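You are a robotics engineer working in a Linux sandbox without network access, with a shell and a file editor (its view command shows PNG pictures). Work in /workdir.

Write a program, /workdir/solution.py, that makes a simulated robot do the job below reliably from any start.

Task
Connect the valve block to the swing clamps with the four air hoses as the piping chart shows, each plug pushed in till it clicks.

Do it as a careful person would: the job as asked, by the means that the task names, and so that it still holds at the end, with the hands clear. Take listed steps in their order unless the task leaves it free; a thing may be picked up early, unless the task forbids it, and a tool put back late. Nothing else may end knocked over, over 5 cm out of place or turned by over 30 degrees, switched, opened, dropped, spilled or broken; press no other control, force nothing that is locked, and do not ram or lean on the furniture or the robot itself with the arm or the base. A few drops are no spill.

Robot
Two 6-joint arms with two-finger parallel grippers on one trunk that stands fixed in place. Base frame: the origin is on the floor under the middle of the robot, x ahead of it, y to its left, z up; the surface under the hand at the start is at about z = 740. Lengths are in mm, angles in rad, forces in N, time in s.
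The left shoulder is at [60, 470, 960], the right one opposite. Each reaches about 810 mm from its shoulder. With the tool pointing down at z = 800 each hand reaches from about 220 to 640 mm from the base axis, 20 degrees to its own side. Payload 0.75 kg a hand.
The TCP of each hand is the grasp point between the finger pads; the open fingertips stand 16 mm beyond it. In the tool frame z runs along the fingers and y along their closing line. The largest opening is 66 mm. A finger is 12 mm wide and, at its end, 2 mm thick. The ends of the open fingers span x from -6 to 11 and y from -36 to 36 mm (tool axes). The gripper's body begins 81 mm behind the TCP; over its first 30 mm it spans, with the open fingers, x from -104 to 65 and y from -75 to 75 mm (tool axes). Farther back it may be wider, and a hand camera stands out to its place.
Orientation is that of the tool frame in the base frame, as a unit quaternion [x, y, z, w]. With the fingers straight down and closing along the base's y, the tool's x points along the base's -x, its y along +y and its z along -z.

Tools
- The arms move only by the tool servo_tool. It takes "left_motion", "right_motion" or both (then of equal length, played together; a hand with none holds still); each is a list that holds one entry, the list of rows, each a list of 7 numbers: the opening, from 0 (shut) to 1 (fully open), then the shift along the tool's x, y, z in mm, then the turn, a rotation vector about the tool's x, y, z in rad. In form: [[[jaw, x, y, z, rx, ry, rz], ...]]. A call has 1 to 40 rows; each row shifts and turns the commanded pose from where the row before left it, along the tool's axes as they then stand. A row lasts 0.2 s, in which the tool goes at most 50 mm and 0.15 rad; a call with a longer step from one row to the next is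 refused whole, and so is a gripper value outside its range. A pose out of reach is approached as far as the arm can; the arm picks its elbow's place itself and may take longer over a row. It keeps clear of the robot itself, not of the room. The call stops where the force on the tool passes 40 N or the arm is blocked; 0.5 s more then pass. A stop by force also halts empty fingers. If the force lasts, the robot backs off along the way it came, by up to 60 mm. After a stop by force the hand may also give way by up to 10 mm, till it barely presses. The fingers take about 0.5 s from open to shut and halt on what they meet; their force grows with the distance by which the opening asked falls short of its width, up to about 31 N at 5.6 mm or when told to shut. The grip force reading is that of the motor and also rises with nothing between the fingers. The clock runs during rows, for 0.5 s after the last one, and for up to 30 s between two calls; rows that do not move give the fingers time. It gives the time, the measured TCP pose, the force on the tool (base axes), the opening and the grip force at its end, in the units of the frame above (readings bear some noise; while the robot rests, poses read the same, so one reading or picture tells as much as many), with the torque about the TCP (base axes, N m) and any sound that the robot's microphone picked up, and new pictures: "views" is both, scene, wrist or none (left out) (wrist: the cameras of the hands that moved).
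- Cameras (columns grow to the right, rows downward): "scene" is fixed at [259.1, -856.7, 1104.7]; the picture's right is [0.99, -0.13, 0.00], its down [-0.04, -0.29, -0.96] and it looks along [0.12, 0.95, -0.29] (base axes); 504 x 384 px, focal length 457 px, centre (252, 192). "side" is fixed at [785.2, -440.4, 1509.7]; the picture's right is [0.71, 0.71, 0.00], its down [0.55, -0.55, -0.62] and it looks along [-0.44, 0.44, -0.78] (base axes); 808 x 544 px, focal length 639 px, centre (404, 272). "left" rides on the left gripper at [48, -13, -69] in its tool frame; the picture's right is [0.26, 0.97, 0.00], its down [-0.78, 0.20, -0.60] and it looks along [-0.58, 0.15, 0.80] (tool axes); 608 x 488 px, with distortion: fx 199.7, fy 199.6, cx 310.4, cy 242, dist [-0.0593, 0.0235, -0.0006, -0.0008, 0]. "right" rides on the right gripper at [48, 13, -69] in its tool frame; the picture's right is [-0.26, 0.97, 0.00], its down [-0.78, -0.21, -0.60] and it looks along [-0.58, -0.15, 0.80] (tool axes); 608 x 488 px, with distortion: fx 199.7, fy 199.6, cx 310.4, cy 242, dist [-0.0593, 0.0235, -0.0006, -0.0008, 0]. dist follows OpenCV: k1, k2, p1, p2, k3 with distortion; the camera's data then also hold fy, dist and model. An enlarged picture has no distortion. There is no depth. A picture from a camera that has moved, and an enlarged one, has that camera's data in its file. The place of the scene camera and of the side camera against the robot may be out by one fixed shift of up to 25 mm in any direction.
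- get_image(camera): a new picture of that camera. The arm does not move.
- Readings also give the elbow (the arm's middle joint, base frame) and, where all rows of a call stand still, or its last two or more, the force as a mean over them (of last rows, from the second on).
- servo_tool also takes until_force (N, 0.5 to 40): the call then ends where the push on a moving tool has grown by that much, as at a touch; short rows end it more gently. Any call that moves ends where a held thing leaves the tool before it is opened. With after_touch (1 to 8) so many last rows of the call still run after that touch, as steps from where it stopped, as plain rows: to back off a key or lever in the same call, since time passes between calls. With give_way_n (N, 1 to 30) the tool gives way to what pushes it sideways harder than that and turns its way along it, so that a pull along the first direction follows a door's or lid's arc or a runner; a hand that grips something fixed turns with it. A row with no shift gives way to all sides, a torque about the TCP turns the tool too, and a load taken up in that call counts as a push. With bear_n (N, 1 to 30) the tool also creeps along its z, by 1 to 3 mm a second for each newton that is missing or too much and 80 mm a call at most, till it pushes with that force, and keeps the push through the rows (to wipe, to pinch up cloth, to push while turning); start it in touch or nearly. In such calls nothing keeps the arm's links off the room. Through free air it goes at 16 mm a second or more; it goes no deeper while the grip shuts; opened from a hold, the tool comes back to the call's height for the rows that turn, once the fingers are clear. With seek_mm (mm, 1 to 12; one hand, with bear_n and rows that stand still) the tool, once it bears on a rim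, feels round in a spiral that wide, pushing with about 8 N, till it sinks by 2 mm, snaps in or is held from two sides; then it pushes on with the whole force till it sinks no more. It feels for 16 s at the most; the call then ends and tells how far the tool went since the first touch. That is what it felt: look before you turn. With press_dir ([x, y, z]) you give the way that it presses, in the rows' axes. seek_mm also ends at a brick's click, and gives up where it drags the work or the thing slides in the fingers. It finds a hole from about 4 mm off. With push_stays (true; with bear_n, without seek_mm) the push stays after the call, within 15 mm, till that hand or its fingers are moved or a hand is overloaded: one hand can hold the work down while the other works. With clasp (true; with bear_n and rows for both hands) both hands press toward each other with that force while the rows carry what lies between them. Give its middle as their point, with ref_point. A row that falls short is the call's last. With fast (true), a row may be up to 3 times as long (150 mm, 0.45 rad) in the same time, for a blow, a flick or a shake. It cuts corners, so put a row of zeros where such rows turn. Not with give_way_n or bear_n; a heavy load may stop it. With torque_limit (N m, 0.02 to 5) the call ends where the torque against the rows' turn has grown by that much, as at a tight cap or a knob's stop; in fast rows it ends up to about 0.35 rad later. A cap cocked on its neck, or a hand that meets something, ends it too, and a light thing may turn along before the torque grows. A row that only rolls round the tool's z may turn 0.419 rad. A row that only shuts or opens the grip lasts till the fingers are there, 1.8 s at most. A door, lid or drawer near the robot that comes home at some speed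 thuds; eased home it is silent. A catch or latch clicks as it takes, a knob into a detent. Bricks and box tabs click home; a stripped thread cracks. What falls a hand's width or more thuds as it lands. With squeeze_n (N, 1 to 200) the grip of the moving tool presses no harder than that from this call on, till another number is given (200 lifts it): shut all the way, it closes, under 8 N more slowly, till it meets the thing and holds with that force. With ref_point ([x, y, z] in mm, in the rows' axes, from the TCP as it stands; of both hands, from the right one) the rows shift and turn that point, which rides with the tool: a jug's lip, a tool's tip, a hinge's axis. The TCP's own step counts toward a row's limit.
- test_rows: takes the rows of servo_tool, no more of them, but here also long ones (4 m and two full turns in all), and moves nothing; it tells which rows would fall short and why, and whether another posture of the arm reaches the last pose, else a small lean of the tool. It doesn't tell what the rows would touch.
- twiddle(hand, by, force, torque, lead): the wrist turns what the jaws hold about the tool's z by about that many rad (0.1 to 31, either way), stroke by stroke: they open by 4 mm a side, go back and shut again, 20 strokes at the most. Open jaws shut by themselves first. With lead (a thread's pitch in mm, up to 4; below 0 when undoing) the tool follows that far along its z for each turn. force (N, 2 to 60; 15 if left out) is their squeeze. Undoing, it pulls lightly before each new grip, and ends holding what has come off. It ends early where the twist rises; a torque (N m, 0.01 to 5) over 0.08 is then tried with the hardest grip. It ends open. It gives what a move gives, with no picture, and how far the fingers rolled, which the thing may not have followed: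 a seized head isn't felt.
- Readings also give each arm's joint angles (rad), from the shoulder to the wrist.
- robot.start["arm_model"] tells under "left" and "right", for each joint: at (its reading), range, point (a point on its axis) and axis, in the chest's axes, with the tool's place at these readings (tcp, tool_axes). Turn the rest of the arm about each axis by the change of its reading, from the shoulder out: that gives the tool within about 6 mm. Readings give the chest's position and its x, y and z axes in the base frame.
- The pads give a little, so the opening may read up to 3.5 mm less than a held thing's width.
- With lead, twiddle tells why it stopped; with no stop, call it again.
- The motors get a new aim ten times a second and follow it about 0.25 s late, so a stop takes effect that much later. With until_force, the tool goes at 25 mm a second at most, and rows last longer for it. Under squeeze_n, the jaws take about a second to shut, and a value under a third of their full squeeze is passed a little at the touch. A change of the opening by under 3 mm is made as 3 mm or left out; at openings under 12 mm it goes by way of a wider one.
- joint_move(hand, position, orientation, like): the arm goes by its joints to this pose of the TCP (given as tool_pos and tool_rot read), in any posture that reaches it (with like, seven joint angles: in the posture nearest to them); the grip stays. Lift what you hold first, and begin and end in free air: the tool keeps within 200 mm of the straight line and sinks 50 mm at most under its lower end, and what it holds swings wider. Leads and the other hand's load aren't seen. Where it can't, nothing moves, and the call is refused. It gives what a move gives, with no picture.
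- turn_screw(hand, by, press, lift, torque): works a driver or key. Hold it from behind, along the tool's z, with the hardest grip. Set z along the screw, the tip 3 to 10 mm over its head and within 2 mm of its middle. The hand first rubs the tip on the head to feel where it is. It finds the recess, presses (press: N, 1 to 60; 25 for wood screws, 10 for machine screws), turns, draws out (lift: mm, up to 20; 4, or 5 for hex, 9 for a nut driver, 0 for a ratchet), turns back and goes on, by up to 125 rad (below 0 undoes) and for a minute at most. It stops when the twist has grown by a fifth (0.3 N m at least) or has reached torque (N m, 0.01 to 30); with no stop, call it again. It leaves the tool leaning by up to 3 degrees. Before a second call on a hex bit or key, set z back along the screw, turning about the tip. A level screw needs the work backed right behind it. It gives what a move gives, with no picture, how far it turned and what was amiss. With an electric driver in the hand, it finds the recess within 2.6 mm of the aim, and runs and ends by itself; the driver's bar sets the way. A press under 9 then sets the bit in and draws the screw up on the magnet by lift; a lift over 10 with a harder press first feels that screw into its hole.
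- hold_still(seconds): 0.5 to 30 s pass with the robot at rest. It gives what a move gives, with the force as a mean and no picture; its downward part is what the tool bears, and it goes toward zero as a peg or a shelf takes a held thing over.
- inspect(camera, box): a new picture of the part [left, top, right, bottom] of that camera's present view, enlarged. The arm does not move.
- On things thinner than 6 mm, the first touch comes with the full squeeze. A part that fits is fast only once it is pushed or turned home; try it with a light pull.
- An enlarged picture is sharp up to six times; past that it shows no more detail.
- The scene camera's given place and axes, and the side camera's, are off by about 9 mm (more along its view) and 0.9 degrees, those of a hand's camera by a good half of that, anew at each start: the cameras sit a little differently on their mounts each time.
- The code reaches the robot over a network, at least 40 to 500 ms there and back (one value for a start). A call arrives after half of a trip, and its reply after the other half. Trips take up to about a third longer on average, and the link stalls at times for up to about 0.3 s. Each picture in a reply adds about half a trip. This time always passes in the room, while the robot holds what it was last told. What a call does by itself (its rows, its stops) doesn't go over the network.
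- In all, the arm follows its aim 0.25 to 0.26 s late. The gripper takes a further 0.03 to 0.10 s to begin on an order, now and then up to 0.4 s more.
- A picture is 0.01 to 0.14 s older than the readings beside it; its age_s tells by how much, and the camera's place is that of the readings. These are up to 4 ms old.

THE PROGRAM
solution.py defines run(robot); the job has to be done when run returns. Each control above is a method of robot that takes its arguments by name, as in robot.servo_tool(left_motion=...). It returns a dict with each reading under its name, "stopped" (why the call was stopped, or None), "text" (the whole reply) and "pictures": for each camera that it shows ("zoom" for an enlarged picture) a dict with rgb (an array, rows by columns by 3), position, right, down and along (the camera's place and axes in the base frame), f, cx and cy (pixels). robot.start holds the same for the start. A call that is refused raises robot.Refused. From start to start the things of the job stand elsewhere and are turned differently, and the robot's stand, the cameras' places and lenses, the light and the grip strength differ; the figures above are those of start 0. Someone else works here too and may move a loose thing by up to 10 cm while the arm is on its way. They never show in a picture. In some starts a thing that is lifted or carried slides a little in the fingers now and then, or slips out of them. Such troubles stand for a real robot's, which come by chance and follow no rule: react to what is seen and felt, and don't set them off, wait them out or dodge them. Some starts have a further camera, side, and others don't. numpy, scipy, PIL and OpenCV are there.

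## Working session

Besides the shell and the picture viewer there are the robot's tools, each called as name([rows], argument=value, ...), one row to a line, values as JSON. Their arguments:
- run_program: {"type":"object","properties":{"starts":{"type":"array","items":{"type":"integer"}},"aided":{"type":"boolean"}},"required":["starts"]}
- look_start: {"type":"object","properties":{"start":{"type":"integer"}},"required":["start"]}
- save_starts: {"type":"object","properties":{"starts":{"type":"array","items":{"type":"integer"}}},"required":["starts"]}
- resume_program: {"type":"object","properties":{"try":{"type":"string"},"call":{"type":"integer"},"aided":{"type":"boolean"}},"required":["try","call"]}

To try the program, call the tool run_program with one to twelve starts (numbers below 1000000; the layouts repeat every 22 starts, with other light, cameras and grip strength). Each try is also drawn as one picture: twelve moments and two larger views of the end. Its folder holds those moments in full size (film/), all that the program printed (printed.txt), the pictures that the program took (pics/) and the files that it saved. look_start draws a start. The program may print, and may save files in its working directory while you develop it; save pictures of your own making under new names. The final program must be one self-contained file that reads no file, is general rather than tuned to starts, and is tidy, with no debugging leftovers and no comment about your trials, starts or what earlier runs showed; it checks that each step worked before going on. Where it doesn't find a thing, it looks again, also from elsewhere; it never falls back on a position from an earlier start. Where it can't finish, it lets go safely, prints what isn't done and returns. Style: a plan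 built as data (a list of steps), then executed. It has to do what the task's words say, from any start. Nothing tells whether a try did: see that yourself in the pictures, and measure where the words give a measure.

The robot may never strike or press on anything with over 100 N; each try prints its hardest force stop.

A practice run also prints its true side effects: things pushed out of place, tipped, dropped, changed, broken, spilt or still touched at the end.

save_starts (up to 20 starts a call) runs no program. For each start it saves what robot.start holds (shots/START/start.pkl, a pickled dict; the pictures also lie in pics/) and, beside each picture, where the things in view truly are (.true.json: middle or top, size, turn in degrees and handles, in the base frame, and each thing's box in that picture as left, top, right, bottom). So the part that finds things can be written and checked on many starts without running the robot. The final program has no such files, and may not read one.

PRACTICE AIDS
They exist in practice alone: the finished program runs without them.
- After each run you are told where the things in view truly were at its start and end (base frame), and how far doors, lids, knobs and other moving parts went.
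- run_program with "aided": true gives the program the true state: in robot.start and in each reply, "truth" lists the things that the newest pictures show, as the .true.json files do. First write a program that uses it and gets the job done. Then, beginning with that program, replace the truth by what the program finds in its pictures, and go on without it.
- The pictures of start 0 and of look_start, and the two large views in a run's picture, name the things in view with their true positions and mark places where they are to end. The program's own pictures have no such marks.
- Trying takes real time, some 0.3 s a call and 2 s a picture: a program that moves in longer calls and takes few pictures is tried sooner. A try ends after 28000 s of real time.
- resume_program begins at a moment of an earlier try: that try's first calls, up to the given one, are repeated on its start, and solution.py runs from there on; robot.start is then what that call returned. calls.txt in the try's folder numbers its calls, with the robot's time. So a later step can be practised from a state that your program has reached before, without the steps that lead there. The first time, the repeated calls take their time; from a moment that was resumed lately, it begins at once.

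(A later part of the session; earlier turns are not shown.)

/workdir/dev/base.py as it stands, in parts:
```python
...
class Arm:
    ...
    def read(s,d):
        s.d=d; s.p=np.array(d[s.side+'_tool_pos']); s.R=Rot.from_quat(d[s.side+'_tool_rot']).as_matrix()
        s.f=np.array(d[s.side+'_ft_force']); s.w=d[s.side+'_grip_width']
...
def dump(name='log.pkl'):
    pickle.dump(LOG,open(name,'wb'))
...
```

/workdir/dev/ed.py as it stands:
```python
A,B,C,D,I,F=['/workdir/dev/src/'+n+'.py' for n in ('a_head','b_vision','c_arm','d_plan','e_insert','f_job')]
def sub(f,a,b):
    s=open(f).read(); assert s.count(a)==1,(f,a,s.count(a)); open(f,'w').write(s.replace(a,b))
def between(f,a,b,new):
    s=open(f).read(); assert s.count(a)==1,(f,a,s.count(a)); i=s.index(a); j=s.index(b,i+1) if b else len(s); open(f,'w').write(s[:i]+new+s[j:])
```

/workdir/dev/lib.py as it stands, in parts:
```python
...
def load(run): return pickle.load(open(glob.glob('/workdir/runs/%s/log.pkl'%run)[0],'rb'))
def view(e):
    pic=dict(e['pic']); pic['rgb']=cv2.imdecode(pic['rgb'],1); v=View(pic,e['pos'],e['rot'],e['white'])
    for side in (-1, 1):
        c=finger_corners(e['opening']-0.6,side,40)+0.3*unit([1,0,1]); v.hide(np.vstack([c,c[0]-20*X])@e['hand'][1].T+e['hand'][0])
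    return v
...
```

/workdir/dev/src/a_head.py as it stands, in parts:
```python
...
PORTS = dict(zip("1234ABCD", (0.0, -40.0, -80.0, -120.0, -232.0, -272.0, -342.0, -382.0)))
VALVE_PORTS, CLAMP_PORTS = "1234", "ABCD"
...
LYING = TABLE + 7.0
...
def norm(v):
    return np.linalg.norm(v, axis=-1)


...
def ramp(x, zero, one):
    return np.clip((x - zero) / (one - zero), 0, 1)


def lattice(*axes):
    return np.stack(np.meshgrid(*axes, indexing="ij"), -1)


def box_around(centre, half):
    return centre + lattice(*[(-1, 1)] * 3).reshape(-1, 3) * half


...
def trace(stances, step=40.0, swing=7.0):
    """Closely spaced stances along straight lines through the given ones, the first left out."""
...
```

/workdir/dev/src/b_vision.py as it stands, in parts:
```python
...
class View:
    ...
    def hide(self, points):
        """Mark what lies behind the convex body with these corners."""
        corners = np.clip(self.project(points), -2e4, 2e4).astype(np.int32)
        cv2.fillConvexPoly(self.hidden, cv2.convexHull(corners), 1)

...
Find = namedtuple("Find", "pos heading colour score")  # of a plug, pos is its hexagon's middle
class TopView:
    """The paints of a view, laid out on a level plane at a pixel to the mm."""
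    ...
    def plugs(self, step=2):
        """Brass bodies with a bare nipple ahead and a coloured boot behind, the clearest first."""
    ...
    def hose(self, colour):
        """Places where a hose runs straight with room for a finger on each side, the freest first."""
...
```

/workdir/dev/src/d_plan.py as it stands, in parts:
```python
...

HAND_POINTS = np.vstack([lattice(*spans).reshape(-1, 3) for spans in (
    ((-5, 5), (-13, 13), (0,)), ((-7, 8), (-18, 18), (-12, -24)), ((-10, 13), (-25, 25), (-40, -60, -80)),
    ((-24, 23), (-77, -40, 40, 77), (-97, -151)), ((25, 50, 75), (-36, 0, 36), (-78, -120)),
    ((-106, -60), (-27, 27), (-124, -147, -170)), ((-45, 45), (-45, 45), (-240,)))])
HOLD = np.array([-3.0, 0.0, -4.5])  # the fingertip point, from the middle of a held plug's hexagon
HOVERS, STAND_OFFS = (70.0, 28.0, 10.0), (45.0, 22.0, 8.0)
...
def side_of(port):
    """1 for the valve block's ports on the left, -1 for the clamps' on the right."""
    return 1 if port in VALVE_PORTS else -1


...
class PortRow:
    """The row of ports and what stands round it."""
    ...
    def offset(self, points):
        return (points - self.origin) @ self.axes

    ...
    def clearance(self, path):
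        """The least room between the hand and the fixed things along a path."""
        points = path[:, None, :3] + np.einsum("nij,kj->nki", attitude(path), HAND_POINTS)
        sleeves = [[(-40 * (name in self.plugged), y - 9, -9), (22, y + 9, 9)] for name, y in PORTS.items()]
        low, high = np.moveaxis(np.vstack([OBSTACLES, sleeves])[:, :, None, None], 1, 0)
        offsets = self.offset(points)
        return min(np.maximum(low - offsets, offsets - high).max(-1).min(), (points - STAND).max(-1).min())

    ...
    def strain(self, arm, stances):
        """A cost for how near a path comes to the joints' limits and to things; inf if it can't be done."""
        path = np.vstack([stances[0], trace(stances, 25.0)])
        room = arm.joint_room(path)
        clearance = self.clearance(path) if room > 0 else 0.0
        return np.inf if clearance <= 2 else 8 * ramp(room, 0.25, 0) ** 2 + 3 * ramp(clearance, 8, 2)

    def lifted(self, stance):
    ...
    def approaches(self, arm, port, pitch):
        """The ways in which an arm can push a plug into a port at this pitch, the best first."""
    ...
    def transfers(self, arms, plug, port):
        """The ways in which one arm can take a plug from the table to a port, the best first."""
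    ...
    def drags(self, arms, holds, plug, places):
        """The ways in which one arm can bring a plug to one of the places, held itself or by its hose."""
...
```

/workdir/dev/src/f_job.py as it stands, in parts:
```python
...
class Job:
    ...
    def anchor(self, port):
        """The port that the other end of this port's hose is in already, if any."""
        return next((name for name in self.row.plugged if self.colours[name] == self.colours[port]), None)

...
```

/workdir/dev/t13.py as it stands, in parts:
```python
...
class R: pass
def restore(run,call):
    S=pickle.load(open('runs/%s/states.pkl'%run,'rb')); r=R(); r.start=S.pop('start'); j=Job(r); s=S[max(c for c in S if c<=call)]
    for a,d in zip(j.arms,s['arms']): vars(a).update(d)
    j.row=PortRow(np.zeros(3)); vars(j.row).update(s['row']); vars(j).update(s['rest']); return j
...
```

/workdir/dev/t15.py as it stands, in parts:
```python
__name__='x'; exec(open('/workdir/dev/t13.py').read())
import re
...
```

```bash
cd /workdir; cat dev/src/f_job.py
```

```text
# ---------------------------------------------------------------- the job

# Stances to look from. Those for the ports are given for the left arm, from the middle of its four ports.
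SEARCH_VIEWS = [(330, 180, 890, 10, 45, 0), (340, 0, 900, 0, 45, 0), (400, 150, 950, 10, 50, 0), (280, 250, 880, 10, 45, 0)]
PORT_VIEWS = [(-90, 30, 70, 0, 35, 0), (-120, -20, 80, 45, 35, -20), (-130, 70, 80, 30, 25, -20),
              (-200, 80, 170, 10, 55, -10), (-110, 40, 130, 20, 35, 15), (-130, 100, 80, -10, 40, -20)]
TABLE_VIEWS = [(-130, 100, 250, 0, 10, 0), (-90, 180, 185, 10, 20, 0), (-210, 20, 170, 10, 20, 0), (-220, 220, 150, 10, 5, 0)]
PLUG_VIEWS = [(-110, 30, 110, 0, 30, 0), (-70, 60, 120, 30, 15, 0), (-140, -10, 130, 20, 35, -10)]
CHART_VIEWS = [(-130, 70, 165, 5, 70, 0), (-170, 70, 200, 0, 78, 0), (-110, 0, 220, 10, 75, 0), (-180, 150, 150, 0, 70, 0)]
PICK_OPENING, RELEASE_OPENING = 24.0, 26.0
SEATED = 1.8  # the widest gap between a port and a plug that is home
ORDER = VALVE_PORTS[::-1] + CLAMP_PORTS


class Job:
    def __init__(self, robot):
        self.arms = [Arm(robot, "left"), Arm(robot, "right")]
        self.row, self.colours, self.parked = None, {}, set()
        self.setbacks, self.awkward, self.started, self.cleared = Counter(), set(), set(), set()

    # ---- getting about

    def route_to(self, arm, goal):
        """Stances that lead to the goal, straight or by way of a higher place; None if there are none."""
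        here = arm.stance
        height = max(here[2], goal[2], 900)
        over = np.r_[(here[:2] + goal[:2]) / 2, height, 70 * arm.sign, 15, 0]
        rest = np.array([340, 250 * arm.sign, 980, 70 * arm.sign, 10, 0])
        up = shifted(here, (height - here[2]) * Z)
        for route in ([goal], [over, goal], [up, over, goal], [up, rest, goal]):
            clear = self.row is None or self.row.clearance(trace([here, *route])) > 0
            if clear and arm.can_follow(route):
                return route
        return None

    def visit(self, arm, stance):
        """Go to a stance, turned aside as far as the wrist needs. Tells whether that could be done."""
        for aside in (0, 15, 30, 45):
            goal = stance + [0, 0, 0, aside * arm.sign, 0, 0]
            route = arm.joint_room(goal[None]) > 0.03 and self.route_to(arm, goal)
            if route:
                arm.go(*route)
                return True
        return False

    def park(self, arm):
        if arm not in self.parked:
            if not self.visit(arm, np.array([330, 430 * arm.sign, 1000, 60 * arm.sign, 10, 0])):
                raise Setback(f"the {arm.side} arm finds no way back")
            self.parked.add(arm)

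    def use(self, arm):
        """Get the other arm out of the way."""
        self.park(self.arms[arm.sign > 0])
        self.parked.discard(arm)

    def tour(self, arm, views, side=None):
        """Take the hand to each of the views in turn, yielding at those that it reaches."""
        self.use(arm)
        middle = np.zeros(3) if self.row is None else self.row.point((-60 if (side or arm.sign) > 0 else -307) * Y)
        for view in views:
            if self.visit(arm, shifted(np.multiply(view, [1, arm.sign] * 3), middle)):
                yield middle

    def let_go(self, arm):
        """Open the fingers and draw the hand away; a plug that is held free is laid down first."""
        self.parked.discard(arm)
        depth = self.row.offset(arm.pos)[0]
        if arm.jaw == 0 and arm.opening > HOSE_WIDTHS[0] and depth < -42:
            for limit in (-110, -90, -70):
                back = shifted(arm.stance, min(0.0, limit - depth) * X)
                down = np.r_[back[:2], LYING + 2, back[3:]]
                if self.row.strain(arm, [back, down]) < np.inf:
                    arm.move(back, down, step=20, learn=0)
                    break
        if arm.jaw < PICK_OPENING:
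            arm.grip(RELEASE_OPENING)
        arm.move(shifted(arm.stance, 20 * Z - 8 * arm.rot[:, 2]), step=10)
        arm.move(shifted(arm.stance, max(0.0, TABLE + 125 - arm.pos[2]) * Z - 30 * X))

    def recover(self):
        for arm in self.arms:
            if arm not in self.parked and self.row is not None:
                self.let_go(arm)

    # ---- looking round

    def see_ports(self, arm, low, high, step):
        view = arm.look(lattice(*zip(low, high), [TABLE + PORT_HEIGHT]))
        return view, name_bores(find_bores(view, low, high, TABLE + PORT_HEIGHT, step))

    def measure_cameras(self):
        for arm in self.arms:
            self.parked.discard(arm)
            arm.go(np.array([350, 300 * arm.sign, 1000, 80 * arm.sign, 5, 0]))
        for arm in self.arms:
            views = [(340, y, 950, 10, 25, 0) for y in (260, 180, 100, 330)]
            if not any(arm.calibrate_camera() > 0.7 for _ in self.tour(arm, views)):
                raise Setback(f"the {arm.side} camera does not make out its fingers")

    def find_ports(self):
        """Find the row of ports, and from several views of it the errors of both arms' joints."""
        self.row = None
        for arm, view in itertools.product(self.arms[::-1], SEARCH_VIEWS):
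            for _ in self.tour(arm, [view]):
                named = self.see_ports(arm, (arm.pos[0] + 40, arm.pos[1] - 240), (arm.pos[0] + 290, arm.pos[1] + 240), 1.0)[1]
                if named:
                    self.row = PortRow(np.mean([bore - PORTS[name] * Y for name, bore in named.items()], 0))
            if self.row:
                break
        else:
            raise Setback("the ports are not in sight")
        sightings = []
        for arm in self.arms[::-1]:
            for middle in self.tour(arm, PORT_VIEWS):
                tag('ports') #DBG
                view, named = self.see_ports(arm, middle[:2] - [50, 130], middle[:2] + [50, 130], 0.5)
                note(arm.side, 'ports', ''.join(named), arm.stance) #DBG
                if named:
                    sightings.append((arm, arm.reading, list(named), unit(list(named.values()) - view.pos) @ arm.rot))
            if sum(sighting[0] is arm for sighting in sightings) < 2:
                raise Setback(f"the {arm.side} camera sees too little of the ports")
        self.row = adjust(self.arms, sightings, self.row.origin)
        note('row', self.row.origin, self.row.heading, [np.degrees(a.zero_error) for a in self.arms]) #DBG

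    def study_chart(self):
        for arm in self.arms[::-1]:
            for _ in self.tour(arm, CHART_VIEWS):
                tag('chart') #DBG
                view = arm.look(self.row.point(lattice([200], [-520, 140], [0, 260])))
                rows = read_chart(view, self.row.origin[0] + 70)
                note('chart', rows) #DBG
                if rows:
                    self.colours = {port: colour for valve, colour, clamp in rows for port in (valve, clamp)}
                    return
        raise Setback("the chart can't be read")

    def see_table(self, arm, middle, half):
        """A picture of the table round a point, and the same laid out flat."""
        view = arm.look(box_around(middle, [*half, 0]))
        for name in self.row.plugged:
            view.hide(box_around(self.row.port(name, 14), [22, 11, 11]))
        return view, TopView(view, middle, half)

    def anchor(self, port):
        """The port that the other end of this port's hose is in already, if any."""
        return next((name for name in self.row.plugged if self.colours[name] == self.colours[port]), None)

    def survey(self, ports):
        """Look for the loose plugs that belong in these ports. Gives them, and the pictures taken."""
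        side, plugs, tops = side_of(ports[0]), {}, []
        for arm in self.arms[::side]:
            if arm.jaw < FULL_OPENING:
                arm.grip(FULL_OPENING)
            for _ in self.tour(arm, TABLE_VIEWS):
                tag('over') #DBG
                tops.append(self.see_table(arm, np.array([self.row.origin[0] - 110, arm.pos[1], LYING]), (190, 230))[1])
                for plug, port in itertools.product(tops[-1].plugs(), ports):
                    far_end = not self.anchor(port) and side * (self.row.offset(plug.pos)[1] + 200) < 0
                    plug = plug._replace(score=plug.score * (0.5 if far_end else 1))
                    if plug.colour == self.colours[port] and plug.score > (plugs[port].score if port in plugs else 0.2):
                        plugs[port] = plug
                note('over', [(k, p.pos[:2], round(p.heading), round(p.score, 2)) for k, p in plugs.items()]) #DBG
                if all(port in plugs and plugs[port].score > 0.6 for port in ports):
                    return plugs, tops
            if any(plug.score > 0.6 for plug in plugs.values()):
                break
        return plugs, tops

    # ---- handling plugs and hoses

    def begin(self, transfers):
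        """Take an arm to the start of the first of these transfers that it can do; None if there is none."""
        for transfer in transfers[:12]:
            arm = transfer.arm
            self.use(arm)
            way = self.route_to(arm, holding(transfer.hold.pos, transfer.grasp, HOVERS[0]))
            if way and arm.can_follow([*way, holding(transfer.hold.pos, transfer.grasp), *transfer.route]):
                note({1: 'press', 4: 'stage'}.get(len(transfer.route), 'transfer'), arm.side, '%.1f' % transfer.cost, transfer.grasp, transfer.hold, transfer.route[-1]) #DBG
                if arm.jaw != PICK_OPENING:
                    arm.grip(PICK_OPENING)
                arm.go(*way)
                return transfer
        return None

    def close_on(self, arm, pos, grasp, widths, what):
        """Lower the fingers to the table round a plug or hose, and shut them on it."""
        goal = holding(pos, grasp)
        arm.move(holding(pos, grasp, 4), step=4)
        arm.move(goal, step=4, force=-3 * Z, learn=0)
        note('down', arm.stance - goal); tag('down'); arm.look(box_around(pos, 25)) #DBG
        if arm.pos[2] - goal[2] > 2.5 + 0.2 * abs(grasp.roll) and what == "plug":
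            arm.grip(PICK_OPENING + 12)
            arm.move(goal, step=4, force=-5 * Z, learn=0)
            note('spread', arm.stance - goal) #DBG
        if arm.pos[2] - goal[2] > 4:
            arm.move(shifted(goal, (arm.pos[2] - goal[2]) * Z), step=4, force=-Z, learn=0)
        arm.grip(0.0)
        note('width', arm.opening, arm.stance - goal) #DBG
        if not widths[0] < arm.opening < widths[1]:
            arm.grip(PICK_OPENING)
            raise Setback(f"the fingers did not close on the {what} alone")

    def pick_plug(self, arm, plug, grasp):
        """Home in on a plug and take it."""
        for above in HOVERS:
            arm.go(holding(plug.pos, grasp, above), step=max(above / 2, 8))
            tag('pick%d' % above) #DBG
            view, top = self.see_table(arm, plug.pos, [30 + above / 4] * 2)
            near = [other for other in top.plugs(1) if other.colour == plug.colour and norm(other.pos - plug.pos) < 10 + above / 4
                    and abs(wrapped(other.heading - plug.heading)) < 25]
            plug = near[0] if near and above == HOVERS[0] else plug
            axes = about(Z, np.radians(plug.heading))
            fit = fit_outline(view, plug_outline, plug.pos + axes[:, 0] * HEX_LENGTH / 2, axes, [4, 4, 5, 0.15, 0.1, 0.15],
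                              [16, 12, 8, 6, 4, 3, 3])
            note('pick', above, plug.pos, round(plug.heading), 'near', [round(p.score, 2) for p in near], 'fit', fit.pos - fit.rot[:, 0] * 12, round(heading_of(fit.rot[:, 0])), 'share %.2f' % fit.share, 'err', arm.stance - holding(plug.pos, grasp, above)); drawn(view, plug_outline, fit) #DBG
            if fit.share > (0.3 if near else 0.5):
                plug = plug._replace(pos=fit.pos - fit.rot[:, 0] * HEX_LENGTH / 2, heading=heading_of(fit.rot[:, 0]))
            elif not near:
                raise Setback(f"the {plug.colour} plug is no longer where it was")
            grasp = grasp._replace(heading=grasp.heading + crossing(plug.heading, grasp.heading))
        self.close_on(arm, plug.pos, grasp, PLUG_WIDTHS, "plug")

    def pick_hose(self, arm, hold, grasp):
        """Home in on a hose and take it."""
        for above in HOVERS[:2]:
            arm.go(holding(hold.pos, grasp, above), step=above / 2)
            tag('hose%d' % above) #DBG
            near = [other for other in self.see_table(arm, hold.pos, (35, 35))[1].hose(hold.colour)
                    if abs(crossing(other.heading, grasp.heading)) < 55 and norm(other.pos - hold.pos) < 18]
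            note('hose', above, hold.pos, [(h.pos[:2], round(h.score, 2)) for h in near]) #DBG
            if not near:
                raise Setback(f"the {hold.colour} hose is no longer where it was")
            hold = max(near, key=lambda other: other.score - norm(other.pos - hold.pos) / 40)
        self.close_on(arm, hold.pos, grasp, HOSE_WIDTHS, "hose")

    def drag_out(self, port, plug, tops):
        """Bring a plug that is out of reach, or out of sight, to a better place."""
        colour, side = self.colours[port], side_of(port)
        holds = [hold._replace(pos=hold.pos - 4 * Z) for top in tops for hold in top.hose(colour)]
        itself = [plug] if plug and port not in self.awkward else []
        if holds and plug is None:
            plug = max(holds, key=lambda hold: side * hold.pos[1])._replace(heading=90.0 * side)
        holds = itself + sorted((hold for hold in holds if 26 < norm(hold.pos - plug.pos) < 150),
                                key=lambda hold: norm(hold.pos - plug.pos))[:12]
        self.awkward.discard(port)
        note('holds', [(h.pos[:2], round(h.score, 2)) for h in holds]) #DBG
        transfer = holds and self.begin(self.row.drags(self.arms, holds, plug, self.row.places(
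            self.arms, plug, port, tops[0], self.anchor(port))))
        if not transfer:
            raise Setback(f"the {colour} hose can't be reached")
        arm = transfer.arm
        (self.pick_plug if transfer.hold is plug else self.pick_hose)(arm, transfer.hold, transfer.grasp)
        height = max(0.0, arm.pos[2] - holding(transfer.hold.pos, transfer.grasp)[2])
        arm.go(*shifted(np.array(transfer.route), height * Z), step=15)
        tag('dragged'); arm.look(box_around(arm.pos, 80)); note('dragged', arm.opening) #DBG
        arm.grip(PICK_OPENING)
        self.let_go(arm)

    def connect(self, port, plug, tops):
        """Take a plug to its port, and tell whether it is in now; else it has been dragged to a better place."""
        direct = plug and port not in self.awkward and self.row.transfers(self.arms, plug, port)
        transfer = direct and self.begin([option for option in direct if option.cost < 9 + 5 * self.setbacks[port]])
        if not transfer:
            self.drag_out(port, plug, tops)
            return False
        arm = transfer.arm
        try:
            self.pick_plug(arm, plug, transfer.grasp)
            arm.go(*self.row.lifted(arm.stance), step=15)
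        except Setback:
            if self.setbacks[port] % 2:
                self.awkward.add(port)
            raise
        arm.go(*transfer.route[3:-1], step=30)
        insertion = Insertion(arm, self.row, port, transfer.route[-1])
        insertion.enter()
        self.started.add(port)
        if insertion.push_by_hexagon():
            self.note_done(port)
            note('DONE', port) #DBG
        self.let_go(arm)
        return True

    def press_home(self, port):
        """Finish a plug that sits in its port but hasn't clicked."""
        note('===== started', port) #DBG
        transfer = self.begin(self.row.pressings(self.arms, port)[self.setbacks[port] % 3:])
        if not transfer:
            raise Setback(f"port {port} can't be reached")
        insertion = Insertion(transfer.arm, self.row, port, transfer.route[-1], BOOT)
        if not insertion.get_behind():
            self.let_go(transfer.arm)
            self.check([port])
            raise Setback(f"the plug in port {port} is not made out")
        if not insertion.push_from_behind():
            raise Setback(f"the plug does not click home in port {port}")
        self.note_done(port)
        note('DONE', port) #DBG
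        self.let_go(transfer.arm)

    def note_done(self, port):
        self.started.discard(port)
        self.row.plugged.add(port)

    def choose(self, waiting, plugs, tops):
        """The port to connect next. A plug that its hose would cover is dragged out of the way first."""
        clear = {port: plug for port, plug in plugs.items() if plug.score > 0.45}
        port = min(waiting, key=lambda name: (self.row.hindrance(name, clear) if name in clear else 2) + 0.1 * waiting.index(name))
        for name, plug in clear.items():
            if name != port and name not in self.cleared and self.row.cover(port, plug.pos) > 0.6:
                note('===== clear', name, 'for', port) #DBG
                self.cleared.add(name)
                self.drag_out(name, plug, tops)
                return None
        return port

    def bring(self, port, plug, tops):
        """Get a plug into its port, by way of better places on the table if need be."""
        note('=====', port, self.colours[port]) #DBG
        for _ in range(3):
            if self.connect(port, plug, tops):
                return
            plugs, tops = self.survey([port])
            plug = plugs.get(port)
        raise Setback(f"the {self.colours[port]} plug stays out of reach")

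    def connect_one(self, ports):
        """Connect the one of these ports that it is best to do next."""
        waiting = [port for port in ORDER if port in ports and port not in self.row.plugged]
        waiting = [port for port in waiting if self.setbacks[port] // 3 == min(self.setbacks[name] // 3 for name in waiting)]
        port = next((port for port in waiting if port in self.started), None)
        try:
            while waiting and not port:
                plugs, tops = self.survey(waiting)
                port = self.choose(waiting, plugs, tops)
                if port:
                    self.bring(port, plugs.get(port), tops)
            if port in self.started:
                self.press_home(port)
        except Setback:
            self.setbacks[port] += 1
            raise

    def see_gaps(self, ports):
        """How far the right plug stands out of each of these ports on one side, as far as seen; inf for an empty port."""
        side, gaps = side_of(ports[0]), {}
        for arm in self.arms[::side]:
            if arm.jaw < FULL_OPENING:
                arm.grip(FULL_OPENING)
            for middle in self.tour(arm, PLUG_VIEWS, side):
                tag('plugged') #DBG
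                view = arm.look(box_around(middle - 20 * X, [45, 100, 0]))
                plugs = TopView(view, middle - 20 * X, (45, 100)).plugs(1)
                for port in ports:
                    seat = self.row.port(port, HEX_LENGTH / 2 + 2)
                    seen = [bare_nipple(view, find_plug(view, plug.pos + HEX_LENGTH / 2 * X, self.row.axes).pos) for plug in plugs
                            if plug.colour == self.colours[port] and norm(plug.pos - seat) < 12 and abs(plug.heading) < 25]
                    if seen or find_port(view, self.row.port(port), self.row.axes):
                        gaps[port] = min([*seen, gaps.get(port, np.inf)])
                note('plugged', gaps) #DBG
                if all(gaps.get(port, np.inf) <= SEATED for port in ports):
                    return gaps
            if len(gaps) == len(ports):
                break
        return gaps

    def check(self, ports):
        """See that each port holds the plug that the chart names, right home. One that doesn't is done again."""
        for port, gap in self.see_gaps(ports).items():
            if gap <= SEATED:
                self.note_done(port)
                continue
            note('SETBACK check a b', port) #DBG
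            self.row.plugged.discard(port)
            (self.started.add if gap < np.inf else self.started.discard)(port)

    def stand_clear(self):
        for arm in self.arms:
            self.park(arm)


Step = namedtuple("Step", "aim action tries vital")


def carry_out(step, job):
    """Try a step until it works, letting go after each setback. Tells whether it worked."""
    for _ in range(step.tries):
        try:
            step.action()
            return True
        except Setback as setback:
            print(f"{step.aim}: {setback}")
            note('SETBACK', step.aim, setback) #DBG
            job.recover()
    return False


def run(robot):
    job = Job(robot)
    plan = [Step("measure the cameras", job.measure_cameras, 2, True),
            Step("find the ports", job.find_ports, 2, True),
            Step("read the chart", job.study_chart, 2, True),
            *[Step("connect a valve port", partial(job.connect_one, VALVE_PORTS), 3, False)] * 4,
            *[Step("connect a clamp port", partial(job.connect_one, CLAMP_PORTS), 3, False)] * 4,
            Step("check the clamps", partial(job.check, CLAMP_PORTS), 2, False),
            *[Step("make good a clamp port", partial(job.connect_one, CLAMP_PORTS), 3, False)] * 3,
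            Step("check the valve block", partial(job.check, VALVE_PORTS), 2, False),
            *[Step("make good a valve port", partial(job.connect_one, VALVE_PORTS), 3, False)] * 3]
    for step in plan:
        if not carry_out(step, job) and step.vital:
            break
    carry_out(Step("stand clear", job.stand_clear, 2, False), job)
    missing = [port for port in PORTS if job.row is None or port not in job.row.plugged]
    print("Not connected: port " + ", ".join(missing) if missing else "All four hoses are connected.")
```

View /workdir/start0/pics/000_side.png

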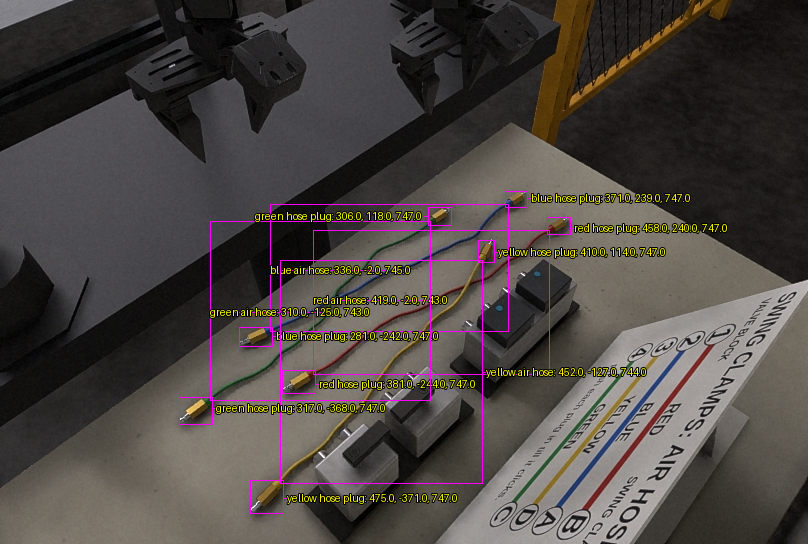

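```bash
cd /workdir; cat dev/t13.py dev/t21.py dev/lib.py dev/sum.py dev/show.py dev/seg.sh; ls runs | tail -30; df -h /workdir | tail -1
```

```text
exec(open('/workdir/dev/lib.py').read())
class R: pass
def restore(run,call):
    S=pickle.load(open('runs/%s/states.pkl'%run,'rb')); r=R(); r.start=S.pop('start'); j=Job(r); s=S[max(c for c in S if c<=call)]
    for a,d in zip(j.arms,s['arms']): vars(a).update(d)
    j.row=PortRow(np.zeros(3)); vars(j.row).update(s['row']); vars(j).update(s['rest']); return j
if __name__=='__main__':
  ims=[]
  for run,pic,port in (('025_start1',73,'C'),('025_start2',14,'4'),('025_start3',17,'4'),('025_start4',76,'C'),('025_start5',87,'D'),('025_start1',38,'2')):
    e=load(run)[pic]; j=restore(run,e['call']); v=view(e); t=time.time()
    top=TopView(v,np.array([j.row.origin[0]-110,e['hand'][0][1],LYING]),(190,230)); c=j.colours[port]
    plug=[p for p in top.plugs() if p.colour==c][0]; t1=time.time()
    holds=[plug]+sorted((h._replace(pos=h.pos-4*Z) for h in top.hose(c) if 26<norm(h.pos-plug.pos)<150),key=lambda h:norm(h.pos-plug.pos))[:12]; t2=time.time()
    places=j.row.places(j.arms,plug,port,top,j.anchor(port)); t3=time.time()
    D=j.row.drags(j.arms,holds,plug,places); t4=time.time()
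    print(run,plug,len(holds),np.diff([t,t1,t2,t3,t4])); print('  places',[(round(a,1),b[:2],c) for a,b,c in places[:3]]); print('  drags',[(round(d.cost,1),d.arm.side,d.hold is plug,d.hold.pos,tuple(d.grasp),d.route[-1]) for d in D[:2]])
    im=np.clip(sample(v.image,v.project(top.points))[...,::-1]*170,0,255).astype(np.uint8).copy(); px=lambda p:tuple((p-top.points[0,0])[1::-1].astype(int).tolist())
    for h in holds: cv2.circle(im,px(h.pos),2,(255,0,255),-1)
    if D: cv2.arrowedLine(im,px(D[0].hold.pos),px(D[0].route[-1][:3]),(0,0,0),1)
    ims.append(im[::-1,::-1].copy())
  mont(ims,3,'v/a.png')
exec(open('/workdir/dev/lib.py').read())
import re
OLD=HAND_POINTS.copy()
body=OLD[OLD[:,2]<-77.5]; body=body[~((body[:,2]==-80)&(abs(body[:,1])==25))]
def wedge(sx,sy):
    return np.vstack([lattice(np.linspace(-1,1,3)*(5+sx*min(h,62)),np.linspace(-1,1,3)*(13+sy*min(h,62)),[-h]).reshape(-1,3) for h in (0,10,20,30,40,50,62,80)])
res=[]
for d in sorted(glob.glob('runs/03[289]*')):
    L=load(d.split('/')[-1]); S=pickle.load(open(d+'/states.pkl','rb')); txt=open(d+'/dbg.txt').read()
    for i,e in enumerate(L):
        if e['tag']!='down': continue
        k=max(k for k in S if k!='start' and k<=e['call']); row=PortRow(np.zeros(3)); vars(row).update(S[k]['row'])
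        m=re.search(r'p%d\] down \[(.*?)\]'%(i-1),txt); err=[float(x) for x in m[1].split()]
        st=stance_of(*e['hand'],0); st[2]=742.5
        c=[]
        for P in (OLD,np.vstack([body,wedge(0.25,0.36)]),np.vstack([body,wedge(0.36,0.46)])):
            HAND_POINTS=P; c.append(row.clearance(st[None]))
        res.append((c[2],d[-7:],i,np.round(c,1),err[:3],np.round(st[3:]),'STOP' if re.search(r'p%d\] +!! stopped'%(i-1),txt) else ''))
for r in sorted(res,key=lambda r:r[0])[:32]: print(*r[1:])
print(len(res))
import sys,glob,pickle,json,time; sys.path.insert(0,'/workdir/dev')
for _f in sorted(glob.glob('/workdir/dev/src/[a-z]_*.py')): exec(compile(open(_f).read(),_f,'exec'))
from mont import mont
np.set_printoptions(precision=2,suppress=True,linewidth=170)
def load(run): return pickle.load(open(glob.glob('/workdir/runs/%s/log.pkl'%run)[0],'rb'))
def view(e):
    pic=dict(e['pic']); pic['rgb']=cv2.imdecode(pic['rgb'],1); v=View(pic,e['pos'],e['rot'],e['white'])
    for side in (-1, 1):
        c=finger_corners(e['opening']-0.6,side,40)+0.3*unit([1,0,1]); v.hide(np.vstack([c,c[0]-20*X])@e['hand'][1].T+e['hand'][0])
    return v
def show(v,g=150): return np.ascontiguousarray(np.clip(v.image[...,::-1]*g,0,255).astype(np.uint8))

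def drawn(*a): pass
def note(*a): print(*a)
def tag(t): pass
import sys,re,glob
for d in sorted(glob.glob('/workdir/runs/%s*'%sys.argv[1]),key=lambda s:int(s.split('start')[-1])):
    out=[]; cur=None
    print('##',d.split('/')[-1])
    for l in open(d+'/dbg.txt'):
        m=re.match(r'\[(\d+) c(\d+) p(-?\d+)\] (.*)',l)
        if not m: print(l.rstrip()[:200]); continue
        t=m[4].strip()
        if t.startswith('====='): cur=dict(s=(cur['s']+' | ' if cur and cur['s'] else '')+'%s c%s p%s'%(t[6:],m[2],m[3]),n=0,push='')
        elif cur is None:
            if 'SETB' in t: print(t)
        elif t.startswith('transfer') or t.startswith('stage') or t.startswith('press'): 
            g=re.search(r'(\w+) (\w+) (\S+) Grasp\(heading=(.*?), pitch=(.*?), roll=(.*?)\)',t); cur['s']+=' %s%s %s h%.0f p%s r%s'%({'stage':'*','press':'PRESS '}.get(g[1],''),g[2][0],g[3],float(g[4]),g[5],g[6])
        elif t.startswith('width'): cur['s']+=' w'+t[6:10].strip()+('/%s'%re.findall(r'-?\d+\.?\d*',t)[3] if '[' in t else '')
        elif t.startswith('in 5'): cur['s']+=' in'+re.findall(r'-?\d+\.?\d*',t)[1]
        elif t.startswith('push'): cur['push']=' F'+re.search(r'\((.*?)\)',t)[1].replace(' ','')
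        elif t.startswith('pull'): cur['push']+=' pull'+t[5:]
        elif t.startswith('plugged') and len(sys.argv)<3: print('  ',t.replace('np.float64',''))
        elif t.startswith('!!') and 'None snap' not in t: cur['s']+=' !'+('blocked' if 'blocked' in t else t[3:60])
        elif t.startswith('DONE') or t.startswith('SETBACK'):
            ok=t.startswith('DONE')
            if len(sys.argv)<3 or not ok or '!' in cur['s'] or cur['s'].count(' in')>1 or '*' in cur['s'] or 'PRESS' in cur['s']: print('  ',cur['s']+cur['push'],'ok' if ok else '-> c%s p%s '%(m[2],m[3])+t[8:].split(' ',3)[-1])
            cur=dict(s='',n=0,push='')
# show.py run idx... : montage of logged pictures with marks
exec(open('/workdir/dev/lib.py').read())
args=sys.argv[1:]; cols=3; size=(430,345); marks=True
if args[0].startswith('-c'): cols=int(args.pop(0)[2:]); size=(1290//cols,1035//cols)
if args[0]=='-n': args.pop(0); marks=False
ims=[];labs=[]
for a in args:
    if '_' in a: L=load(a); name=a.split('start')[-1]; continue
    r=[int(x) for x in a.split('-')]
    for i in range(r[0],r[-1]+1):
        e=L[i]; im=show(view(e),170)
        for m in e.get('marks',[]) if marks else []:
            for p in m: cv2.circle(im,tuple(np.clip(p*8,-1e5,1e5).astype(int).tolist()),8,(255,0,255),-1,cv2.LINE_AA,3)
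        ims.append(im); labs.append('%s:%d %s %s'%(name,i,e['tag'],e['side'][0]))
mont(ims,cols,'/workdir/v/a.png',size,labs)
#!/bin/bash
awk -v a=$2 -v b=$3 '{split($2,c,"c"); n=c[2]+0; if (n>=a && n<=b) print}' /workdir/runs/$1/dbg.txt | sed 's/np\.[a-z0-9]*//g; s/  */ /g' | cut -c1-${4:-200}
026_start6
027_start2
028_start1
029_start6
030_start6
031_start1
032_start10
032_start4
032_start6
032_start7
032_start8
032_start9
033_start9
034_start10
035_start6
036_start10
037_start9
038_start11
038_start12
038_start13
038_start14
038_start15
038_start16
039_start17
039_start18
039_start19
039_start20
039_start21
039_start22
040_start0
/dev/vda        252G  4.6G   77G   6% /
```

```bash
cd /workdir; cp -r dev/src dev/src_039; cat > /tmp/e.py <<'EOF'
exec(open('/workdir/dev/ed.py').read())
between(D,'HAND_POINTS = ','HOLD = ','''HAND_POINTS = np.vstack([lattice(*spans).reshape(-1, 3) for spans in (
    *[(*np.outer([5 + 0.28 * min(h, 62), 13 + 0.39 * min(h, 62)], [-1, 0, 1]), [-h]) for h in (0, 10, 20, 30, 40, 50, 62, 80)],
    ((-24, 23), (-77, -40, 40, 77), (-97, -151)), ((25, 50, 75), (-36, 0, 36), (-78, -120)),
    ((-106, -60), (-27, 27), (-124, -147, -170)), ((-45, 45), (-45, 45), (-240,)))])
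''')
sub(D,'''        clearance = self.clearance(path) if room > 0 else 0.0
        return np.inf if clearance <= 2 else 8 * ramp(room, 0.25, 0) ** 2 + 3 * ramp(clearance, 8, 2)
''','''        clearance = self.clearance(path) if room > 0 else -np.inf
        return np.inf if clearance <= -1 else 8 * ramp(room, 0.25, 0) ** 2 + 10 * ramp(clearance, 7, -1) ** 2
''')
EOF
python3 /tmp/e.py; cat > dev/t22.py <<'EOF'
exec(open('/workdir/dev/t13.py').read().split("if __name__")[0])
for run in ('039_start20','038_start14','039_start17'):
    j=restore(run,10000); row=j.row; print(run,row.origin)
    for port in PORTS:
        row.plugged=set(PORTS)-{port}
        out=[]
        for arm in j.arms:
            t=time.time(); o=row.approaches(arm,port,30)
            out.append([(round(c,1),a[-1][5],round(row.clearance(trace(a[1:],10)),1)) for c,a in o[:2]])
        print(port,str(out).replace('np.float64',''),round(time.time()-t,3))
EOF
python3 dev/t22.py
```

```text
039_start20 [437.97 137.06 784.68]
1 [[((0.1), (0.0), (6.3)), ((1.4), (-10.0), (8.7))], []] 0.002
2 [[((0.1), (0.0), (6.3)), ((1.5), (10.0), (4.1))], [((7.4), (20.0), (2.7))]] 0.003
3 [[((0.1), (0.0), (6.3)), ((1.5), (10.0), (4.1))], [((3.8), (10.0), (4.1)), ((5.6), (20.0), (2.7))]] 0.004
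4 [[((0.7), (0.0), (6.3)), ((0.8), (10.0), (8.7))], [((1.4), (0.0), (6.3)), ((1.5), (10.0), (8.7))]] 0.005
A [[((4.6), (-30.0), (8.7)), ((4.6), (-20.0), (8.7))], [((0.1), (0.0), (6.3)), ((0.2), (-10.0), (8.7))]] 0.006
B [[], [((0.1), (0.0), (6.3)), ((1.5), (-10.0), (4.1))]] 0.005
C [[], [((0.2), (0.0), (6.3)), ((0.2), (-10.0), (8.7))]] 0.005
D [[], [((1.2), (0.0), (6.3)), ((1.5), (-10.0), (4.1))]] 0.005
038_start14 [538.49 -22.59 784.38]
1 [[((2.4), (-20.0), (8.7)), ((4.4), (-10.0), (8.7))], [((2.0), (10.0), (4.1)), ((2.2), (0.0), (6.3))]] 0.004
2 [[((11.9), (-20.0), (2.7))], [((0.1), (0.0), (6.3)), ((1.5), (10.0), (4.1))]] 0.004
3 [[], [((0.1), (0.0), (6.3)), ((1.5), (-10.0), (4.1))]] 0.005
4 [[], [((0.1), (0.0), (6.3)), ((1.5), (-10.0), (4.1))]] 0.005
A [[], [((0.2), (-10.0), (8.7)), ((0.6), (-20.0), (8.7))]] 0.005
B [[], [((1.5), (-10.0), (4.1)), ((3.5), (-20.0), (2.7))]] 0.006
C [[], [((0.6), (-20.0), (8.7)), ((1.4), (-30.0), (8.7))]] 0.005
D [[], [((2.6), (30.0), (8.7)), ((3.3), (40.0), (8.7))]] 0.005
039_start17 [494.4   81.53 784.8 ]
1 [[((0.1), (0.0), (6.3)), ((0.2), (-10.0), (8.7))], [((9.4), (20.0), (2.7))]] 0.003
2 [[((0.2), (0.0), (6.3)), ((1.6), (-10.0), (4.1))], [((4.7), (10.0), (4.1)), ((5.3), (20.0), (2.7))]] 0.004
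3 [[((1.4), (0.0), (6.3)), ((2.4), (-10.0), (4.1))], [((1.6), (0.0), (6.3)), ((2.5), (10.0), (4.1))]] 0.004
4 [[((4.2), (-10.0), (4.1)), ((5.3), (-20.0), (2.7))], [((0.3), (0.0), (6.3)), ((0.4), (10.0), (8.7))]] 0.005
A [[], [((0.1), (0.0), (6.3)), ((0.2), (-10.0), (8.7))]] 0.006
B [[], [((0.1), (0.0), (6.3)), ((1.5), (-10.0), (4.1))]] 0.006
C [[], [((0.2), (-10.0), (8.7)), ((0.6), (-20.0), (8.7))]] 0.006
D [[], [((1.5), (-10.0), (4.1)), ((3.5), (-20.0), (2.7))]] 0.006
```

```bash
cd /workdir; cat > dev/t23.py <<'EOF'
# all logged overview pictures: is there a direct transfer or a drag for each waiting plug?
exec(open('/workdir/dev/t13.py').read().split("if __name__")[0])
import os
cases=[]
for d in sorted(glob.glob('runs/0[23]*')):
    run=d.split('/')[-1]
    if int(run[:3])<25 or not os.path.exists(d+'/states.pkl') or int(run[:3]) in (33,34,35,36,37): continue
    L=load(run); S=pickle.load(open(d+'/states.pkl','rb')); start=S.pop('start'); seen=set()
    for i,e in enumerate(L):
        if e['tag']!='over': continue
        r=R(); r.start=start; j=Job(r); s=S[max(c for c in S if c<=e['call'])]
        for a,dd in zip(j.arms,s['arms']): vars(a).update(dd)
        j.row=PortRow(np.zeros(3)); vars(j.row).update(s['row']); vars(j).update(s['rest'])
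        if not j.colours: continue
        v=view(e)
        for name in j.row.plugged: v.hide(box_around(j.row.port(name,14),[22,11,11]))
        top=TopView(v,np.array([j.row.origin[0]-110,e['hand'][0][1],LYING]),(190,230))
        ports=[p for p in (VALVE_PORTS if not set(VALVE_PORTS)<=j.row.plugged else CLAMP_PORTS) if p not in j.row.plugged]
        finds=top.plugs()
        for port in ports:
            c=[p for p in finds if p.colour==j.colours[port] and p.score>0.5 and (j.anchor(port) or side_of(port)*(j.row.offset(p.pos)[1]+200)>0)]
            if not c: continue
            plug=c[0]; key=(port,*np.round(plug.pos[:2]/12),round(plug.heading/15),len(j.row.plugged&{'A','B','C','D'}) if j.row.offset(plug.pos)[0]>-80 else 0)
            if key in seen: continue
            seen.add(key)
            cases.append(dict(run=run,i=i,port=port,plug=plug,finds=finds,call=e['call']))
    print(run,len(cases),flush=True)
pickle.dump([{**c,'plug':tuple(c['plug']),'finds':[tuple(f) for f in c['finds']]} for c in cases],open('dev/cases.pkl','wb'))
EOF
time python3 dev/t23.py
```

```text
025_start0 14
025_start1 20
025_start2 24
025_start3 28
025_start4 41
025_start5 59
026_start1 78
026_start2 95
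026_start3 120
026_start4 142
026_start5 156
026_start6 174Traceback (most recent call last):
  File "/workdir/dev/t23.py", line 8, in <module>
    L=load(run); S=pickle.load(open(d+'/states.pkl','rb')); start=S.pop('start'); seen=set()
                   ~~~~~~~~~~~^^^^^^^^^^^^^^^^^^^^^^^^^^^^
EOFError: Ran out of input

real	0m18.796s
user	0m18.712s
sys	0m0.522s
```

```bash
cd /workdir; sed -i 's/int(run\[:3\]) in (33,34,35,36,37)/int(run[:3]) in (27,28,29,30,31,33,34,35,36,37)/' dev/t23.py; time python3 dev/t23.py | tail -1
cat > dev/t24.py <<'EOF'
exec(open('/workdir/dev/t13.py').read().split("if __name__")[0])
from functools import lru_cache
load=lru_cache(1)(load)
@lru_cache(1)
def states(run): return pickle.load(open('runs/%s/states.pkl'%run,'rb'))
def setup(c):
    S=states(c['run']); e=load(c['run'])[c['i']]; r=R(); r.start=S['start']; j=Job(r); s=S[max(k for k in S if k!='start' and k<=e['call'])]
    for a,d in zip(j.arms,s['arms']): vars(a).update(d)
    j.row=PortRow(np.zeros(3)); vars(j.row).update(s['row']); vars(j).update(s['rest'])
    v=view(e)
    for name in j.row.plugged: v.hide(box_around(j.row.port(name,14),[22,11,11]))
    return j,v,TopView(v,np.array([j.row.origin[0]-110,e['hand'][0][1],LYING]),(190,230))
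cases=pickle.load(open('dev/cases.pkl','rb'))
if __name__=='__main__':
  res=[]
  for n,c in enumerate(cases):
    j,v,top=setup(c); plug=Find(*c['plug'][:4]); port=c['port']
    T=j.row.transfers(j.arms,plug,port); best=T[0].cost if T else np.inf
    D=None
    if best>=9:
        holds=[plug]+sorted((h._replace(pos=h.pos-4*Z) for h in top.hose(plug.colour) if 26<norm(h.pos-plug.pos)<150),key=lambda h:norm(h.pos-plug.pos))[:12]
        places=j.row.places(j.arms,plug,port,top,j.anchor(port)); D=j.row.drags(j.arms,holds,plug,places)
        if not D or D[0].cost>22: print(n,c['run'],c['i'],port,j.row.offset(plug.pos)[:2].round(),round(plug.heading),'direct %.1f'%best,len(holds),D and ('drag %.1f'%D[0].cost,D[0].hold is plug,round(norm(D[0].hold.pos-plug.pos))),''.join(sorted(j.row.plugged)),flush=True)
    res.append((best,D and D[0].cost))
  b=np.array([r[0] for r in res]); print(len(b),(b<9).mean(),(b<14).mean(),(b<99).mean())
EOF
time python3 dev/t24.py
```

```text
039_start22 481
58 025_start5 87 D [  -9. -347.] -20 direct inf 1 [] 1234ABC
481 0.8586278586278586 0.8898128898128899 0.920997920997921
real	0m41.739s
user	0m41.209s
sys	0m1.314s

real	2m23.157s
user	2m23.423s
sys	0m0.730s
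```

```bash
cd /workdir; python3 dev/show.py -c2 -n 025_start5 87 025_start1 73
```

```text
(no output)
```

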